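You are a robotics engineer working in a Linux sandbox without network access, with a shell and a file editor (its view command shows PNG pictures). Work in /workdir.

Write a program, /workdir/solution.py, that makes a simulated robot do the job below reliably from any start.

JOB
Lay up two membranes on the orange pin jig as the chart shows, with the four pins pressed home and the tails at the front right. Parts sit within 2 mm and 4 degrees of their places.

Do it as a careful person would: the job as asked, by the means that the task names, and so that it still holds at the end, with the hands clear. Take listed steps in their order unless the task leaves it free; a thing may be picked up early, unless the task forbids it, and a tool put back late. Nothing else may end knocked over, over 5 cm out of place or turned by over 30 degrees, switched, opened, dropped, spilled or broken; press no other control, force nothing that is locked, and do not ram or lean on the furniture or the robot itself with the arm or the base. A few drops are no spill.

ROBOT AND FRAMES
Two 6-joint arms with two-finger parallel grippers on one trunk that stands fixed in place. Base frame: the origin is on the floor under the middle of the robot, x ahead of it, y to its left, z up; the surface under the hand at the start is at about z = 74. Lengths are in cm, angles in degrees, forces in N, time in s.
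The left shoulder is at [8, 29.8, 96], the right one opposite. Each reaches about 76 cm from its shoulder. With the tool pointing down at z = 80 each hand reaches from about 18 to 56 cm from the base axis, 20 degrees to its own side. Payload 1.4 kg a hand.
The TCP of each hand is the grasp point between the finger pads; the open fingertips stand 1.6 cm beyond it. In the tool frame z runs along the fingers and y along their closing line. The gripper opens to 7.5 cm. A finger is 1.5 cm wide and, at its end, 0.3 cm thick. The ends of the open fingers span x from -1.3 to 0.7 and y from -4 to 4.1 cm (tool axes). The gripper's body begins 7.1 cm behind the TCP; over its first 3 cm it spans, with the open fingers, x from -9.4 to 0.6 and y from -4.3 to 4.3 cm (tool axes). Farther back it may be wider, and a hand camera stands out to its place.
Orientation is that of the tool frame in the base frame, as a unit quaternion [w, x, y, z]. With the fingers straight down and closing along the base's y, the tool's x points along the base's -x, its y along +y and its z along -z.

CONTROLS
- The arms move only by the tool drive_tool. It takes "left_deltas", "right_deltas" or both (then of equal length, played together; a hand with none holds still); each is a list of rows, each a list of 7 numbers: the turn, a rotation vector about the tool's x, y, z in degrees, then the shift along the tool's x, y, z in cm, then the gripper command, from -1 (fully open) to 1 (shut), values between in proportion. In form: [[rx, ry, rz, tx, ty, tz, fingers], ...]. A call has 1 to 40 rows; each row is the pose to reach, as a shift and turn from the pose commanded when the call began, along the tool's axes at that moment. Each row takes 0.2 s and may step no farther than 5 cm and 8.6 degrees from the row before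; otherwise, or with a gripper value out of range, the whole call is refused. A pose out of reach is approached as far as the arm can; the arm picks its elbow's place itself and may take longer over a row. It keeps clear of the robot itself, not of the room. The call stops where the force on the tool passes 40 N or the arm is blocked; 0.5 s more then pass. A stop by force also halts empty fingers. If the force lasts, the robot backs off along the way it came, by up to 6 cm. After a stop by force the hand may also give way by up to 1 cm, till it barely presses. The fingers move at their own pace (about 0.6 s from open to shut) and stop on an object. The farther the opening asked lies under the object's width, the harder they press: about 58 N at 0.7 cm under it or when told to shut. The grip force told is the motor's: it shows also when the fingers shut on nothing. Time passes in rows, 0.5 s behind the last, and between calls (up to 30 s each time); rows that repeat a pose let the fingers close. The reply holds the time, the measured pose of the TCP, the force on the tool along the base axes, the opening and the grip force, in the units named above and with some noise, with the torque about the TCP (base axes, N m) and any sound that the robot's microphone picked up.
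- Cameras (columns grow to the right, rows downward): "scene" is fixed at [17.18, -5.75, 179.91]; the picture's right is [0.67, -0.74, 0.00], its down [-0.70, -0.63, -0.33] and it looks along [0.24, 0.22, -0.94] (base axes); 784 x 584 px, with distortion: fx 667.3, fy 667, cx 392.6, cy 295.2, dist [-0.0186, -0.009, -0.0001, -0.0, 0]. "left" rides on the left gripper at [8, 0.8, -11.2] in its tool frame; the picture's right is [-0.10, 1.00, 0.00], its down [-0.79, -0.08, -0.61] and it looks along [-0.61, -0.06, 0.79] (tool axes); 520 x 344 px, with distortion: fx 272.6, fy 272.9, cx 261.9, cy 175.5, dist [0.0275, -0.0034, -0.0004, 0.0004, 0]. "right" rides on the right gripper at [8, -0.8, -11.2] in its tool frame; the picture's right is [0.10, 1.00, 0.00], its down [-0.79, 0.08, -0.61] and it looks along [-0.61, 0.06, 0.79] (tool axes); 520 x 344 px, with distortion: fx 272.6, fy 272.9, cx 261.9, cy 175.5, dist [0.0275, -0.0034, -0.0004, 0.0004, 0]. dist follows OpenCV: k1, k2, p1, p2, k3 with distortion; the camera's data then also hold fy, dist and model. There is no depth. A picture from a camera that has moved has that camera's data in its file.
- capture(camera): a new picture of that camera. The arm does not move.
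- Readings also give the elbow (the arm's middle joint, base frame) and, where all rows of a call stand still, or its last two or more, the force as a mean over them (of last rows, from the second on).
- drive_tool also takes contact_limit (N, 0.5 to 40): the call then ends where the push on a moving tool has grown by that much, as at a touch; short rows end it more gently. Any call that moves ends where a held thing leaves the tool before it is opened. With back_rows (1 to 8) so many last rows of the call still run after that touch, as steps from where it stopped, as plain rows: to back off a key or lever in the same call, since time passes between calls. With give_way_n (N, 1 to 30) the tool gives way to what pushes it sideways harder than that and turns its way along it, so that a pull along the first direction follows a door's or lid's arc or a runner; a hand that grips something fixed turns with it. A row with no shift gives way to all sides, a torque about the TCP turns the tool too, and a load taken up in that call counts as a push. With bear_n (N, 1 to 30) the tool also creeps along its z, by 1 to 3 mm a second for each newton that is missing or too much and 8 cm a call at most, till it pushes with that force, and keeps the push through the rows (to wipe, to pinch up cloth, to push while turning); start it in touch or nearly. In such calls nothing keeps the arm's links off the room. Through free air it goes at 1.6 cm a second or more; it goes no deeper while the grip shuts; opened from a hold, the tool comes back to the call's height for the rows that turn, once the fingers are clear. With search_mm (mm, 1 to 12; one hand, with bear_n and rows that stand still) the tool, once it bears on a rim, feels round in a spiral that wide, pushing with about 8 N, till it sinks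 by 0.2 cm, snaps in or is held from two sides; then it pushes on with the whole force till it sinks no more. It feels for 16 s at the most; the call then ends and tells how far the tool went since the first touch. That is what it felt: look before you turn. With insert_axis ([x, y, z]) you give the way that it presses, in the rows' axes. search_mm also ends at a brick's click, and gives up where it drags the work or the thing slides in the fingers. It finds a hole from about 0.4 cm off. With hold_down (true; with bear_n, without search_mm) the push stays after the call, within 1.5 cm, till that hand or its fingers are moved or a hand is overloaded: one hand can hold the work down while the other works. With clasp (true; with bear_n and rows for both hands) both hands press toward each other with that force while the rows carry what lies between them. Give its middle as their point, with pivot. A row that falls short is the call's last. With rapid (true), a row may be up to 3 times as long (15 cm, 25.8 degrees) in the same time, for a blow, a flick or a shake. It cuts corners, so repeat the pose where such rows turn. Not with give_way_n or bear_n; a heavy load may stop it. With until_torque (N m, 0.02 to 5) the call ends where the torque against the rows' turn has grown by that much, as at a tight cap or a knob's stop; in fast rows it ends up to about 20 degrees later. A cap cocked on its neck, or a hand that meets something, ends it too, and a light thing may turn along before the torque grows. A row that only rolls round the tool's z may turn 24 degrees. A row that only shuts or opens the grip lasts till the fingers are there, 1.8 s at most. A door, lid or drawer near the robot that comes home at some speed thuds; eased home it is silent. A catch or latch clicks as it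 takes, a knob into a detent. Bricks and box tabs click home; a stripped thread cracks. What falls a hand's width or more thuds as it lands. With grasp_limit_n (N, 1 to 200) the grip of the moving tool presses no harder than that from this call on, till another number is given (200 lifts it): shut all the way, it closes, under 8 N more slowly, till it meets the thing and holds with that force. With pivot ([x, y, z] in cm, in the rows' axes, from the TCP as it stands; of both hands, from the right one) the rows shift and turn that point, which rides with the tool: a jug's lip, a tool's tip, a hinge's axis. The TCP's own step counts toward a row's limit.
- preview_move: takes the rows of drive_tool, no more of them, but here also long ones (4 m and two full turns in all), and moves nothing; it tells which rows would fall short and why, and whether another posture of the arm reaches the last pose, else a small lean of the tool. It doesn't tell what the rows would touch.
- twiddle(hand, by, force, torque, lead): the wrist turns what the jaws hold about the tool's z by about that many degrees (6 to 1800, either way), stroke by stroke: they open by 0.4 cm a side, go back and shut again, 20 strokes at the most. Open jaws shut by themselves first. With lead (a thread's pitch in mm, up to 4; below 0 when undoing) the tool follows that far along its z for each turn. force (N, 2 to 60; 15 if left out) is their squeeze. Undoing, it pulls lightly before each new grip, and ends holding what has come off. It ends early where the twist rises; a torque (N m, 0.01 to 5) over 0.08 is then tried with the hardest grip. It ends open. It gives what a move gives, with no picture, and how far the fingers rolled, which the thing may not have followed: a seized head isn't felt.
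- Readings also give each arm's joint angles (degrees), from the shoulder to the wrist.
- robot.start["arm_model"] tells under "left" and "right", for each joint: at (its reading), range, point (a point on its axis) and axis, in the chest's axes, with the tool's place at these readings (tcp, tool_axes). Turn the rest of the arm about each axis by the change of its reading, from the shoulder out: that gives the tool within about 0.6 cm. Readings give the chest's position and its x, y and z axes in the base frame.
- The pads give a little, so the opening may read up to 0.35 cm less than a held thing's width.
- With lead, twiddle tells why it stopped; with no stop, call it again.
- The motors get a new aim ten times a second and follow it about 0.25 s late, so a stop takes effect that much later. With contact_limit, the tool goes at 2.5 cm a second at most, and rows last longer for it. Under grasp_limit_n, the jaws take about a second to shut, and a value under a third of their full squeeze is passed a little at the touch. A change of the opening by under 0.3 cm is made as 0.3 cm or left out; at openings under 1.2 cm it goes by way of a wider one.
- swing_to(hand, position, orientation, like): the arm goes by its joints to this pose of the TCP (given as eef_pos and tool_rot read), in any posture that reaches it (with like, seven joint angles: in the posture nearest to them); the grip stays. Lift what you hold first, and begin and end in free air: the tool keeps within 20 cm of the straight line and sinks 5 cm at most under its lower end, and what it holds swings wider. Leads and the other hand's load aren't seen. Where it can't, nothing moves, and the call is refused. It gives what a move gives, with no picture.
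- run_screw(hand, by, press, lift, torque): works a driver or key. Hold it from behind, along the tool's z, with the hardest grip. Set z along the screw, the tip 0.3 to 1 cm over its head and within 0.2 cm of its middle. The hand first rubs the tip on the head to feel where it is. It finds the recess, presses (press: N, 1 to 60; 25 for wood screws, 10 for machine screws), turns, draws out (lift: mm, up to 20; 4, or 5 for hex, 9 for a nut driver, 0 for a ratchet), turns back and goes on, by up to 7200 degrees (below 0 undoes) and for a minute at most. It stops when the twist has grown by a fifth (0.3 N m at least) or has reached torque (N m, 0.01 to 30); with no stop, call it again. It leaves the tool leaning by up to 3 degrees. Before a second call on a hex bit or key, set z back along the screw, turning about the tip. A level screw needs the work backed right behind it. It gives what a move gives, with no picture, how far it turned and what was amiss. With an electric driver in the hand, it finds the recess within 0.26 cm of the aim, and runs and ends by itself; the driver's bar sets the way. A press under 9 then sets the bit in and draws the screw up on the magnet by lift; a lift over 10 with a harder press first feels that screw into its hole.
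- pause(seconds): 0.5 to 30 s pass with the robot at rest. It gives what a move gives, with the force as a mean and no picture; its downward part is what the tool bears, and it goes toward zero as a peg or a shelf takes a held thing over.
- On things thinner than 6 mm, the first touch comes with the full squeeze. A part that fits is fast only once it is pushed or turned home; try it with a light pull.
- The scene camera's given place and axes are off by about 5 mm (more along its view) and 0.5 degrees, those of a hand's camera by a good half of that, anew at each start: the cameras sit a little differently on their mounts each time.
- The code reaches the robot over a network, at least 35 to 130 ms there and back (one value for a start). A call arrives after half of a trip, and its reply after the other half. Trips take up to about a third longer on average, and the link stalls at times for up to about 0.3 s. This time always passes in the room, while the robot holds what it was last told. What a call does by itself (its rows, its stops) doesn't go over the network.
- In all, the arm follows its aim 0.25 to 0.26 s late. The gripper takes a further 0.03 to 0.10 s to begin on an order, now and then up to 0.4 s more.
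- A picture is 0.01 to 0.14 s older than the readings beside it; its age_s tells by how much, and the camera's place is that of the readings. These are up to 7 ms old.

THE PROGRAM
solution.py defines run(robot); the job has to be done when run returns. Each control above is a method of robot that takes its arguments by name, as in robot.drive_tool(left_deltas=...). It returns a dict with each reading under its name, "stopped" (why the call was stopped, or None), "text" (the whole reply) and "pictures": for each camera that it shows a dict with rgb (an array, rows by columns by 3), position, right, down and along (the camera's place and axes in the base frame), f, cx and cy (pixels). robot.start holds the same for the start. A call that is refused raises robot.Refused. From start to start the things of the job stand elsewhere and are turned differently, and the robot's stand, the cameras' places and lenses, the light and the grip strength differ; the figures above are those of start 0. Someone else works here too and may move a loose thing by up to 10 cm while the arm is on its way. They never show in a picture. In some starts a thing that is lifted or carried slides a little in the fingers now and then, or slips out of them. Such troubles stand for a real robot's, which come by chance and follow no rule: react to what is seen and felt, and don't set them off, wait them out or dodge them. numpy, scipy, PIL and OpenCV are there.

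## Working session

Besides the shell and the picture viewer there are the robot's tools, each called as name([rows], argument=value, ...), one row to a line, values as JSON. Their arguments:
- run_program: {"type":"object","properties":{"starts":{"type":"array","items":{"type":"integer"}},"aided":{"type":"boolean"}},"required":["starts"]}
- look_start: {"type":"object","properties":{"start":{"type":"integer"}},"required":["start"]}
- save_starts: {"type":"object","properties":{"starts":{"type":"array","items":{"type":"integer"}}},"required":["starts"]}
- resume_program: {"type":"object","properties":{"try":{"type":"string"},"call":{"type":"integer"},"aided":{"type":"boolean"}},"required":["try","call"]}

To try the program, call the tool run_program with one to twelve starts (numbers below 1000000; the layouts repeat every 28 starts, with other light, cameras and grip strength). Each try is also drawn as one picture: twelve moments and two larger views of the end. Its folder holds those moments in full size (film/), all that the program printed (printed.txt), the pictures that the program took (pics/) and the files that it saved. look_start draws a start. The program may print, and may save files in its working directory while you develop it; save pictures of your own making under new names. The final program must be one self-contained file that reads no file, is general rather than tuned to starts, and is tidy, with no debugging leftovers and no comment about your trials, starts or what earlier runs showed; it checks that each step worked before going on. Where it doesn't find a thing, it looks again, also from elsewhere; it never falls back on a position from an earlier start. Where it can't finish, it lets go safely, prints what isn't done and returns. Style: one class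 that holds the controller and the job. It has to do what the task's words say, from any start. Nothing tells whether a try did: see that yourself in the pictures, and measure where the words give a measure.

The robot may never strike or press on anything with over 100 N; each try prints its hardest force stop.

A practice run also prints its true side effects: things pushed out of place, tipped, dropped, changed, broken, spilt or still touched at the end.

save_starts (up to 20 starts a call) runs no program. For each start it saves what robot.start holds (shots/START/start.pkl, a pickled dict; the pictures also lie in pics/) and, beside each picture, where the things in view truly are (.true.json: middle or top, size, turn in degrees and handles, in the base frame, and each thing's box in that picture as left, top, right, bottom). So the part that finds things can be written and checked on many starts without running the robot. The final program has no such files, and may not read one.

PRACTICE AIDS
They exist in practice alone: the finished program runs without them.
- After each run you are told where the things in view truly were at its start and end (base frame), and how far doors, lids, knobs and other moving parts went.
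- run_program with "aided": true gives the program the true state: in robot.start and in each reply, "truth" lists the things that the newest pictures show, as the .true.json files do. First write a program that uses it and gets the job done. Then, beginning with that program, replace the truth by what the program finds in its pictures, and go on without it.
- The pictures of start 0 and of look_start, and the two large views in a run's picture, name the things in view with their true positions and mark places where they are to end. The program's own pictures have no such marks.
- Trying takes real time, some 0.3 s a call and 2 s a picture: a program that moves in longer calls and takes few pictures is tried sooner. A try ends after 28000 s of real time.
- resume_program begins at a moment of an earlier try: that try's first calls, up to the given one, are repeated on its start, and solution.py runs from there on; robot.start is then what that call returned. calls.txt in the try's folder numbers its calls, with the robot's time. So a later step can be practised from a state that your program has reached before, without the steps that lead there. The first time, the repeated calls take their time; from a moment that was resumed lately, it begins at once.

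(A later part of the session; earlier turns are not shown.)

```bash
cd /workdir && python3 chk.py 52 && wc -l p1_vision.py p2_arm.py p3_job.py && cat runs/052_start22/out.txt | head -150
```

```text
052_start11 305 cpu 104 pecks 4 plans 9 133:dropped-green 134:slipped-green 177:dropped-green 178:slipped-green 214:dropped-white 215:slipped-white 257:dropped-white 258:slipped-white 277:dropped-clear 278:slipped-clear
052_start14 268 cpu 53 pecks 4 plans 8 137:dropped-green 138:slipped-green 156:dropped-white 157:slipped-white 204:dropped-white 205:slipped-white 221:dropped-clear 222:slipped-clear 264:dropped-clear 265:slipped-clear
052_start16 369 cpu 107 pecks 8 plans 11 202:dropped-white 203:slipped-white 245:oor 247:oor 261:dropped-white 262:slipped-white 300:dropped-clear 301:slipped-clear 340:dropped-clear 341:slipped-clear
052_start20 360 cpu 122 pecks 11 plans 9 185:dropped-green 186:slipped-green 189:notlaid 191:notlaid 193:notlaid 255:dropped-white 256:slipped-white 270:dropped-white 271:slipped-white 312:dropped-clear 313:slipped-clear 356:dropped-clear 357:slipped-clear
052_start22 997 cpu 713 pecks 6 plans 34 140:dropped-green 141:slipped-green 152:empty 198:dropped-green 199:slipped-green 202:notlaid 204:notlaid 206:notlaid 222:slipped-green 225:notlaid 227:notlaid 229:notlaid 241:slipped-green 244:notlaid 246:notlaid 248:notlaid 260:slipped-green 263:notlaid 265:notlaid 267:notlaid 279:slipped-green 282:notlaid 284:notlaid 286:notlaid 298:slipped-green 301:notlaid 303:notlaid 305:notlaid 318:slipped-green 321:notlaid
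052_start24 562 cpu 231 pecks 5 plans 16 127:dropped-green 128:slipped-green 151:dropped-green 152:slipped-green 168:dropped-white 169:slipped-white 180:empty 194:empty 201:slide 226:mf 240:notlaid 242:notlaid 244:notlaid 254:empty 261:notlaid 263:notlaid 265:notlaid 372:mf 382:slipped-white 385:notlaid 387:notlaid 389:notlaid 397:mf 399:empty 406:notlaid 408:notlaid 410:notlaid 455:dropped-white 456:slipped-white 495:dropped-clear
   534 p1_vision.py
   104 p2_arm.py
  1220 p3_job.py
  1858 total
3 survey jig (np.float64(1.0), np.float64(1.0), array([49.14,  4.92, 75.74]), -89.81807337635092)
3 survey white (np.float64(1.0), np.float64(1.0), array([59.08, 31.18, 76.46]), -114.02997949164575)
3 survey white (np.float64(1.0), np.float64(1.0), array([ 40.8 , -21.21,  76.52]), -120.1953787484726)
3 survey green (np.float64(1.0), np.float64(1.0), array([ 56.38, -30.51,  76.29]), -120.32011638832346)
3 survey green (np.float64(0.97), np.float64(1.0), array([50.93, 34.8 , 76.23]), -114.17706004956258)
3 survey clear (np.float64(0.88), np.float64(1.0), array([ 48.58, -25.81,  76.46]), -120.31004346273507)
3 survey clear (np.float64(0.61), np.float64(1.0), array([42.63, 38.54, 76.61]), -113.99378656499444)
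3 survey block (np.float64(1.0), np.float64(1.0), array([33.83,  0.78, 75.34]), -72.12779546972267)
5 survey clear (np.float64(0.65), np.float64(0.81), array([39.41, 35.56, 76.96]), 65.08132530735851)
9 measure right jig fit 1.00 n 453 [1. 1. 1. 0.] tilt 1.7 d [ 0.44  0.43 -0.17] moved [0. 0. 0.] 0.0 at [49.14  4.92 75.2 ] -90
12 measure left jig fit 1.00 n 406 [1. 1. 1. 0.] tilt 3.8 d [0.37 0.35 0.17] moved [0. 0. 0.] -0.0 at [49.14  4.92 75.2 ] -90
12 pin plan 0 block left 20 -5.1 1.2
14 measure left block fit 1.00 n 127 [1. 1. 0. 0.] tilt 1.5 d [0.   0.   0.03] moved [-0.68  0.31  0.  ] -0.2 at [33.91  1.53 75.2 ] -72
16 measure left block fit 0.93 n 118 [0.91 1.   0.   0.  ] tilt 0.4 d [0.   0.   0.12] moved [0.06 0.12 0.  ] 0.1 at [34.04  1.51 75.2 ] -72
18 measure left block fit 0.91 n 104 [0.89 1.   0.   0.  ] tilt 0.3 d [ 0.    0.   -0.04] moved [ 0.03 -0.05  0.  ] 0.1 at [34.    1.46 75.2 ] -72
18 approached 2 0.17 0.10 [ 0.16 -0.43 -0.11] False [-0.7, -0.7, 2.1]
20 measure left block fit 0.93 n 110 [0.91 1.   0.   0.  ] tilt 0.2 d [ 0.    0.   -0.01] moved [-0.02 -0.05  0.  ] 0.0 at [33.95  1.47 75.2 ] -72
20 pin [0.7  0.03 3.02] [-0.35 -0.   -0.94] 0.63
24 measure left jig fit 0.99 n 248 [0.96 1.   1.   0.  ] tilt 1.8 d [ 0.   -0.    0.23] moved [ 0.43 -0.01  0.  ] 0.0 at [49.13  4.49 75.2 ] -90
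26 measure left jig fit 0.99 n 255 [1.   0.99 0.98 0.  ] tilt 0.1 d [ 0.    0.   -0.03] moved [ 0.07 -0.03  0.  ] -0.0 at [49.09  4.43 75.2 ] -90
28 measure left jig fit 1.00 n 260 [1.   1.   0.98 0.  ] tilt 0.1 d [ 0.    0.   -0.02] moved [-0.02  0.01  0.  ] -0.0 at [49.11  4.45 75.2 ] -90
28 over bush [0. 0.] [-0.   -0.02  0.45]
30 measure left jig fit 1.00 n 257 [1. 1. 1. 0.] tilt 0.1 d [0.   0.   0.03] moved [-0.02  0.05  0.  ] 0.1 at [49.15  4.47 75.2 ] -90
30 pecked [ 0.02 -0.06 -0.24] [-2.7, 1.1, 3.2]
   # 31 drive_tool ['the left tool went since the first touch: [-0.03, 0.0, -0.64]', 'heard: snap', 'stopped in row 10 (left hand): it sank and bears again, or is held from two sides; the commanded pose is now the measured one']
32 measure left jig fit 1.00 n 252 [1.   0.99 1.   0.  ] tilt 0.1 d [0.   0.   0.06] moved [-0.02 -0.07  0.  ] -0.3 at [49.08  4.49 75.2 ] -90
32 pressed True [ 0.02 -0.06 -1.01]
34 pin plan 1 block right 28 5.1 2.1
38 measure right block fit 0.98 n 126 [0.99 0.96 0.   0.  ] tilt 0.5 d [ 0.    0.   -0.16] moved [ 0.5  -0.13  0.  ] -0.9 at [33.98  0.95 75.2 ] -73
40 measure right block fit 0.94 n 120 [0.92 1.   0.   0.  ] tilt 0.1 d [-0. -0.  0.] moved [-0.3  -0.08  0.  ] 0.1 at [33.82  1.21 75.2 ] -73
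42 measure right block fit 0.93 n 112 [0.91 1.   0.   0.  ] tilt 0.1 d [-0.    0.    0.06] moved [0.08 0.15 0.  ] -0.2 at [33.98  1.17 75.2 ] -73
42 approached 2 0.11 0.09 [-0.16 -0.24  0.25] False [-0.4, -1.1, 2.5]
44 measure right block fit 0.95 n 110 [0.94 1.   0.   0.  ] tilt 0.2 d [0.   0.   0.02] moved [ 0.01 -0.01  0.  ] 0.0 at [33.98  1.16 75.2 ] -73
44 pin [ 0.73 -0.02  3.03] [-0.47  0.   -0.88] 0.65
48 measure right jig fit 0.99 n 293 [0.98 1.   0.96 0.  ] tilt 1.0 d [0.   0.   0.01] moved [-0.55  0.15  0.  ] -0.6 at [49.23  5.04 75.2 ] -91
50 measure right jig fit 0.98 n 301 [0.97 0.99 0.96 0.  ] tilt 0.0 d [ 0.    0.   -0.02] moved [0.04 0.09 0.  ] -0.1 at [49.32  5.   75.2 ] -91
52 measure right jig fit 0.99 n 296 [0.97 0.99 0.98 0.  ] tilt 0.0 d [ 0.    0.   -0.01] moved [-0.18 -0.12  0.  ] 0.1 at [49.2   5.18 75.2 ] -91
54 measure right jig fit 0.98 n 295 [0.97 0.99 0.96 0.  ] tilt 0.0 d [ 0.    0.   -0.01] moved [-0.01 -0.02  0.  ] 0.0 at [49.18  5.2  75.2 ] -91
54 over bush [0. 0.] [0.06 0.04 0.38]
56 measure right jig fit 0.98 n 291 [0.97 0.99 0.96 0.  ] tilt 0.0 d [ 0.    0.   -0.01] moved [0.06 0.07 0.  ] -0.2 at [49.25  5.13 75.2 ] -91
56 pecked [-0.03  0.05 -0.35] [4.8, 2.4, 2.0]
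   # 57 drive_tool ['the right tool went since the first touch: [0.45, 0.24, -0.61]', 'heard: snap', 'stopped in row 10 (right hand): it sank and bears again, or is held from two sides; the commanded pose is now the measured one']
58 measure right jig fit 0.98 n 284 [0.97 0.99 0.96 0.  ] tilt 0.1 d [0.   0.   0.08] moved [-0.12  0.46  0.  ] 0.6 at [49.71  5.24 75.2 ] -90
58 pressed True [-0.04  0.06 -1.05]
60 pin plan 2 block left 10 -1.7 0.7
64 measure left block fit 0.99 n 127 [1.   0.96 0.   0.  ] tilt 2.0 d [-0.    0.   -0.59] moved [-0.36 -0.2   0.  ] 0.9 at [33.69  1.45 75.2 ] -72
66 measure left block fit 1.00 n 120 [1. 1. 0. 0.] tilt 0.5 d [-0.    0.    0.11] moved [0.1  0.03 0.  ] -0.4 at [33.75  1.37 75.2 ] -73
68 measure left block fit 0.97 n 114 [0.98 0.96 0.   0.  ] tilt 0.1 d [ 0.   -0.    0.01] moved [-0.02  0.1   0.  ] 0.3 at [33.83  1.42 75.2 ] -72
68 approached 2 0.02 0.01 [-0.07 -0.27 -0.14] False [0.2, -0.7, 2.2]
70 measure left block fit 0.99 n 112 [0.99 1.   0.   0.  ] tilt 0.4 d [ 0.    0.   -0.03] moved [-0.   -0.05  0.  ] -0.2 at [33.78  1.4  75.2 ] -72
70 pin [ 0.25 -0.04  3.01] [-0.19  0.   -0.98] 0.63
74 measure left jig fit 1.00 n 402 [1.   1.   0.98 0.  ] tilt 1.2 d [0.   0.   0.17] moved [ 0.39 -0.26  0.  ] 1.0 at [49.45  4.85 75.2 ] -89
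76 measure left jig fit 0.99 n 366 [1.   1.   0.96 0.  ] tilt 0.1 d [ 0.   -0.    0.01] moved [-0.02  0.01  0.  ] 0.0 at [49.46  4.87 75.2 ] -89
78 measure left jig fit 0.99 n 353 [1.   1.   0.98 0.  ] tilt 0.0 d [ 0.    0.   -0.01] moved [-0.11  0.05  0.  ] 0.2 at [49.51  4.98 75.2 ] -89
80 measure left jig fit 0.99 n 346 [1.   1.   0.96 0.  ] tilt 0.1 d [ 0.    0.   -0.01] moved [-0.01  0.03  0.  ] 0.1 at [49.54  4.99 75.2 ] -89
80 over bush [0. 0.] [-0.04 -0.03  0.22]
82 measure left jig fit 0.99 n 334 [1.   1.   0.98 0.  ] tilt 0.1 d [0.   0.   0.03] moved [-0.   -0.01  0.  ] -0.2 at [49.53  5.   75.2 ] -89
82 pecked [ 0.04 -0.   -0.23] [-5.5, 1.2, 3.0]
   # 83 drive_tool ['the left tool went since the first touch: [-0.01, 0.01, -0.61]', 'heard: snap', 'stopped in row 10 (left hand): it sank and bears again, or is held from two sides; the commanded pose is now the measured one']
84 measure left jig fit 0.99 n 319 [1.   1.   0.97 0.  ] tilt 0.2 d [-0.    0.    0.02] moved [-0.01 -0.05  0.  ] -0.0 at [49.48  5.01 75.2 ] -89
84 pressed True [ 0.04 -0.   -1.03]
86 pin plan 3 block right 10 1.7 0.4
90 measure right block fit 1.00 n 127 [1. 1. 0. 0.] tilt 1.1 d [ 0.    0.   -0.02] moved [ 0.39 -0.12  0.  ] 0.1 at [33.79  0.99 75.2 ] -72
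92 measure right block fit 1.00 n 121 [1. 1. 0. 0.] tilt 0.2 d [ 0.   -0.    0.02] moved [-0.1   0.05  0.  ] -0.2 at [33.81  1.11 75.2 ] -73
94 measure right block fit 0.99 n 116 [0.99 1.   0.   0.  ] tilt 0.2 d [0.   0.   0.02] moved [-0.02  0.04  0.  ] 0.0 at [33.84  1.14 75.2 ] -73
96 measure right block fit 0.99 n 115 [0.99 1.   0.   0.  ] tilt 0.1 d [ 0.   -0.   -0.03] moved [-0.22 -0.1   0.  ] 0.1 at [33.68  1.32 75.2 ] -72
96 approached 3 -0.19 0.17 [ 0.15 -0.1  -0.02] False [-3.6, -3.8, 1.4]
98 measure right block fit 1.00 n 113 [1. 1. 0. 0.] tilt 0.1 d [0.   0.   0.01] moved [0.22 0.04 0.  ] -0.0 at [33.78  1.12 75.2 ] -72
98 pin [ 0.29 -0.    2.91] [-0.18  0.   -0.98] 0.63
102 measure right jig fit 0.99 n 372 [1.   1.   0.97 0.  ] tilt 0.8 d [0.   0.   0.03] moved [-0.19 -0.02  0.  ] 0.0 at [49.45  5.19 75.2 ] -89
104 measure right jig fit 0.99 n 332 [1.   1.   0.97 0.  ] tilt 0.1 d [ 0.    0.   -0.01] moved [-0.01  0.07  0.  ] -0.1 at [49.52  5.21 75.2 ] -89
106 measure right jig fit 0.99 n 326 [1.   1.   0.97 0.  ] tilt 0.1 d [ 0.   -0.    0.02] moved [-0.09 -0.06  0.  ] 0.1 at [49.46  5.3  75.2 ] -89
108 measure right jig fit 0.99 n 321 [1.   1.   0.97 0.  ] tilt 0.1 d [ 0.   0.  -0.1] moved [-0.05 -0.03  0.  ] 0.1 at [49.43  5.35 75.2 ] -89
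108 over bush [0. 0.] [ 0.01 -0.08  0.09]
110 measure right jig fit 0.99 n 323 [1.   1.   0.97 0.  ] tilt 0.1 d [0.   0.   0.08] moved [ 0. -0.  0.] -0.0 at [49.43  5.35 75.2 ] -89
110 pecked [-0.15  0.11 -0.02] [3.6, 1.8, 2.8]
112 measure right jig fit 0.99 n 322 [1.   1.   0.96 0.  ] tilt 0.0 d [0.  0.  0.1] moved [0.14 0.07 0.  ] -0.1 at [49.5   5.21 75.2 ] -89
112 pecked [-0.15  0.11 -0.02] [-4.9, -3.2, 4.9]
114 measure right jig fit 0.99 n 321 [1.   1.   0.97 0.  ] tilt 0.3 d [ 0.    0.   -0.21] moved [-0.12 -0.04  0.  ] 0.1 at [49.45  5.34 75.2 ] -89
116 measure right jig fit 0.99 n 326 [1.   1.   0.97 0.  ] tilt 0.1 d [0.   0.   0.02] moved [0.03 0.01 0.  ] -0.0 at [49.47  5.31 75.2 ] -89
118 measure right jig fit 0.99 n 325 [0.99 1.   0.97 0.  ] tilt 0.1 d [0.   0.   0.03] moved [0.13 0.09 0.  ] -0.2 at [49.56  5.18 75.2 ] -89
120 measure right jig fit 0.99 n 324 [1.   1.   0.97 0.  ] tilt 0.1 d [0.   0.   0.04] moved [0.05 0.06 0.  ] -0.1 at [49.62  5.13 75.2 ] -89
120 over bush [0. 0.] [-0.08 -0.05  0.23]
122 measure right jig fit 0.99 n 321 [1.   1.   0.97 0.  ] tilt 0.1 d [ 0.   -0.    0.05] moved [-0.01 -0.02  0.  ] 0.2 at [49.59  5.14 75.2 ] -89
122 pecked [ 0.01 -0.   -0.17] [-1.2, -0.2, 2.3]
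   # 123 drive_tool ['the right tool went since the first touch: [0.0, -0.01, -0.65]', 'heard: snap', 'stopped in row 10 (right hand): it sank and bears again, or is held from two sides; the commanded pose is now the measured one']
124 measure right jig fit 0.99 n 318 [0.99 1.   0.97 0.  ] tilt 0.1 d [0.   0.   0.08] moved [ 0.01 -0.04  0.  ] -0.1 at [49.56  5.13 75.2 ] -89
124 pressed True [ 0.   -0.01 -1.04]
126 film plan green right 0 (0, 0.85, 180, 20, 0, False) False 2.1
129 measure right green fit 1.00 n 173 [1. 1. 1. 0.] tilt 2.1 d [0. 0. 0.] moved [ 0.47 -0.27 -0.2 ] 0.2 at [ 55.91 -30.78  75.85] -120
131 measure right green fit 1.00 n 203 [1. 1. 1. 0.] tilt 2.0 d [0. 0. 0.] moved [-0.15  0.05 -0.04] 0.0 at [ 56.03 -30.67  75.81] -120
133 measure right green fit 1.00 n 215 [0.98 1.   1.   0.  ] tilt 2.1 d [0. 0. 0.] moved [-0.02  0.04  0.01] -0.1 at [ 56.07 -30.68  75.82] -120
133 approached 2 0.13 0.10 [-0.26 -0.09  0.09] False [-6.0, 1.8, 1.7]
135 load green fit 1.00 [1. 1. 1. 0.] [ 0.02 -0.    0.02] [ 0.89  0.05 -0.31]
140 dropped green [47.95 -3.61 79.49]
141 slipped green 0.0 [47.88 -4.27 80.25]
144 measure right jig fit 0.96 n 394 [0.97 0.95 0.94 0.  ] tilt 0.2 d [ 0.    0.   -0.19] moved [ 0.06 -0.07  0.  ] 0.3 at [49.49  5.07 75.2 ] -89
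144 measure right green fit 0.85 n 188 [0.47 1.   1.   0.  ] tilt 19.5 d [0. 0. 0.] moved [0.44 0.78 1.02] -13.2 at [48.67 -4.17 76.22] -111
144 film plan green right 0 (5, 0.85, 180, 20, 0, True) True 4.7
146 measure right jig fit 0.92 n 412 [0.97 0.89 0.92 0.  ] tilt 0.8 d [0.   0.   0.39] moved [ 0.03 -0.22  0.  ] 0.3 at [49.27  5.03 75.2 ] -89
146 measure right green fit 0.85 n 188 [0.5 1.  1.  0. ] tilt 19.5 d [0. 0. 0.] moved [ 0.14 -0.16  0.01] 0.2 at [48.48 -4.25 76.28] -110
148 measure right jig fit 0.80 n 291 [0.93 0.75 0.79 0.  ] tilt 0.1 d [0. 0. 0.] moved [-0.   -0.05  0.  ] 0.0 at [49.22  5.03 75.2 ] -89
148 measure right green fit 0.81 n 192 [0.47 1.   0.88 0.  ] tilt 19.7 d [0. 0. 0.] moved [ 0.01 -0.05 -0.03] 0.1 at [48.42 -4.24 76.26] -110
150 measure right jig fit 0.61 n 201 [0.97 0.45 0.7  0.  ] tilt 0.2 d [0.   0.   0.02] moved [-0.23 -0.11  0.  ] 0.2 at [49.11  5.26 75.2 ] -88
150 measure right green fit 0.76 n 184 [0.39 0.99 0.81 0.  ] tilt 19.5 d [0. 0. 0.] moved [-0.18 -0.12 -0.06] 0.1 at [48.36 -4.02 76.25] -110
150 approached 2 0.04 0.10 [ 0.12 -0.09  0.  ] False [-3.2, -1.0, 2.5]
152 empty grip 4.43
157 measure right jig fit 0.94 n 388 [0.94 0.94 0.91 0.  ] tilt 0.8 d [ 0.    0.   -0.43] moved [0.22 0.4  0.  ] -0.5 at [49.51  5.05 75.2 ] -89
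157 measure right green fit 0.92 n 208 [0.74 1.   1.   0.  ] tilt 2.8 d [0. 0. 0.] moved [-0.01  0.91 -0.38] -8.1 at [49.06 -4.25 75.59] -117
159 measure right jig fit 0.93 n 392 [0.92 0.93 0.93 0.  ] tilt 0.1 d [0.   0.   0.11] moved [0.22 0.19 0.  ] -0.4 at [49.71  4.84 75.2 ] -89
159 measure right green fit 0.91 n 202 [0.7 1.  1.  0. ] tilt 3.0 d [0. 0. 0.] moved [0.15 0.19 0.06] -0.4 at [49.16 -4.47 75.65] -118
159 film plan green right 0 (5, 0.65, 180, 10, 0, True) True 3.7
161 measure right jig fit 0.93 n 296 [0.95 0.9  0.94 0.  ] tilt 0.3 d [-0.    0.   -0.01] moved [-0.13 -0.2   0.  ] 0.3 at [49.51  4.97 75.2 ] -89
161 measure right green fit 0.93 n 218 [0.79 1.   1.   0.  ] tilt 2.9 d [0. 0. 0.] moved [-0.01 -0.18  0.03] 0.4 at [49.   -4.38 75.69] -117
163 measure right jig fit 0.89 n 184 [0.9  0.85 0.98 0.  ] tilt 0.1 d [0.   0.   0.03] moved [-0.1  -0.01  0.  ] 0.0 at [49.5   5.07 75.2 ] -89
163 measure right green fit 0.92 n 218 [0.75 1.   1.   0.  ] tilt 2.8 d [0. 0. 0.] moved [-0.1  -0.05 -0.01] -0.0 at [49.   -4.27 75.67] -117
165 measure right jig fit 0.77 n 88 [0.87 0.66 0.89 0.  ] tilt 0.1 d [0.   0.   0.01] moved [-0.07 -0.04  0.  ] 0.1 at [49.46  5.14 75.2 ] -89
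165 measure right green fit 0.93 n 222 [0.78 1.   1.   0.  ] tilt 2.7 d [0. 0. 0.] moved [-0.05 -0.06  0.  ] 0.0 at [48.98 -4.21 75.67] -117
165 approached 2 -0.02 0.14 [ 0.03 -0.22 -0.  ] False [-0.9, -0.6, 1.6]
168 load green fit 1.00 [0.98 1.   1.   0.  ] [-0.01  0.26 -0.15] [-0.48 -0.05 -3.11]
172 load green fit 0.98 [0.94 1.   1.   0.  ] [-0.02 -0.   -0.02] [ 0.08  0.12 -0.02]
172 measure right jig fit 1.00 n 162 [1. 1. 1. 0.] tilt 0.6 d [-0.    0.   -0.13] moved [-0.07  0.05  0.  ] -0.1 at [49.51  5.22 75.2 ] -89
172 holes [ 0.26 -0.04  4.28  0.26 -0.08  4.42]
174 load green fit 0.99 [0.95 1.   1.   0.  ] [ 0. -0. -0.] [ 0.05 -0.01  0.02]
174 measure right jig fit 1.00 n 160 [1. 1. 1. 0.] tilt 0.0 d [ 0.    0.   -0.04] moved [-0.08 -0.04  0.  ] 0.1 at [49.46  5.29 75.2 ] -89
174 holes [ 0.11 -0.02  2.61  0.11  0.01  2.7 ]
176 load green fit 0.94 [0.96 1.   0.69 0.  ] [ 0.01  0.   -0.09] [ 0.23 -1.26  0.06]
176 measure right jig fit 1.00 n 148 [1. 1. 1. 0.] tilt 0.1 d [-0.    0.    0.02] moved [0.02 0.01 0.  ] 0.0 at [49.47  5.28 75.2 ] -89
176 holes [0.05 0.07 0.6  0.04 0.08 0.96]
181 measure right jig fit 0.69 n 292 [1.   0.44 0.93 0.  ] tilt 0.7 d [-0.    0.   -0.04] moved [0.16 0.1  0.  ] -0.0 at [49.57  5.12 75.2 ] -89
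181 laid green fit 0.93 [ 0.06 -0.1  -0.04] 1.78 None 
181 film plan green left 1 (-2.5, 0.85, 180, 0, 0, False) False 4.3
184 measure left green fit 1.00 n 151 [1. 1. 1. 0.] tilt 2.8 d [0. 0. 0.] moved [1.18 0.01 0.08] 0.1 at [50.45 33.71 76.13] -114
186 measure left green fit 1.00 n 177 [1. 1. 1. 0.] tilt 2.5 d [0. 0. 0.] moved [-0.4   0.26  0.18] -0.2 at [50.85 33.98 76.3 ] -114
188 measure left green fit 1.00 n 177 [1. 1. 1. 0.] tilt 2.3 d [0. 0. 0.] moved [-0.21 -0.12 -0.02] 0.2 at [50.83 34.22 76.26] -114
190 measure left green fit 1.00 n 177 [1. 1. 1. 0.] tilt 2.3 d [0. 0. 0.] moved [-0.04 -0.    0.04] 0.1 at [50.84 34.25 76.3 ] -114
190 approached 3 -0.15 0.10 [ 0.28  0.13 -0.07] False [-6.3, -1.7, 1.4]
192 load green fit 1.00 [1. 1. 1. 0.] [ 0.05 -0.01  0.05] [ 0.54  0.06 -0.27]
196 load green fit 0.98 [0.97 0.98 1.   0.  ] [-0.01  0.   -0.03] [0.17 0.08 0.02]
196 measure left jig fit 0.97 n 188 [1.   0.   0.86 0.99] tilt 1.6 d [0.   0.   0.64] moved [ 0.08 -0.41  0.  ] -0.2 at [49.16  5.03 75.2 ] -89
196 holes [-0.32  0.41  5.33 -0.32  0.43  5.33]
198 dropped green [53.32  6.36 78.94]
199 slipped green 0.0 [53.37  8.91 79.57]
202 measure left jig fit 0.87 n 439 [1.   0.54 0.91 0.97] tilt 2.2 d [ 0.    0.   -0.96] moved [-0.01  0.37  0.  ] 0.1 at [49.53  5.05 75.2 ] -89
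202 laid green fit 0.42 0.93 []
204 measure left jig fit 0.86 n 411 [1.   0.56 0.88 0.99] tilt 0.1 d [0.   0.   0.05] moved [ 0.05 -0.03  0.  ] 0.0 at [49.5   5.01 75.2 ] -89
204 laid green fit 0.34 0.84 []
206 measure left jig fit 0.86 n 423 [0.95 0.57 0.88 0.99] tilt 0.2 d [0.   0.   0.13] moved [-0.21  0.02  0.  ] 0.2 at [49.52  5.21 75.2 ] -89
206 laid green fit 0.37 0.94 []
208 measure left jig fit 0.87 n 404 [1.   0.57 0.88 0.99] tilt 0.2 d [ 0.    0.   -0.11] moved [0.17 0.03 0.  ] -0.2 at [49.55  5.04 75.2 ] -89
```

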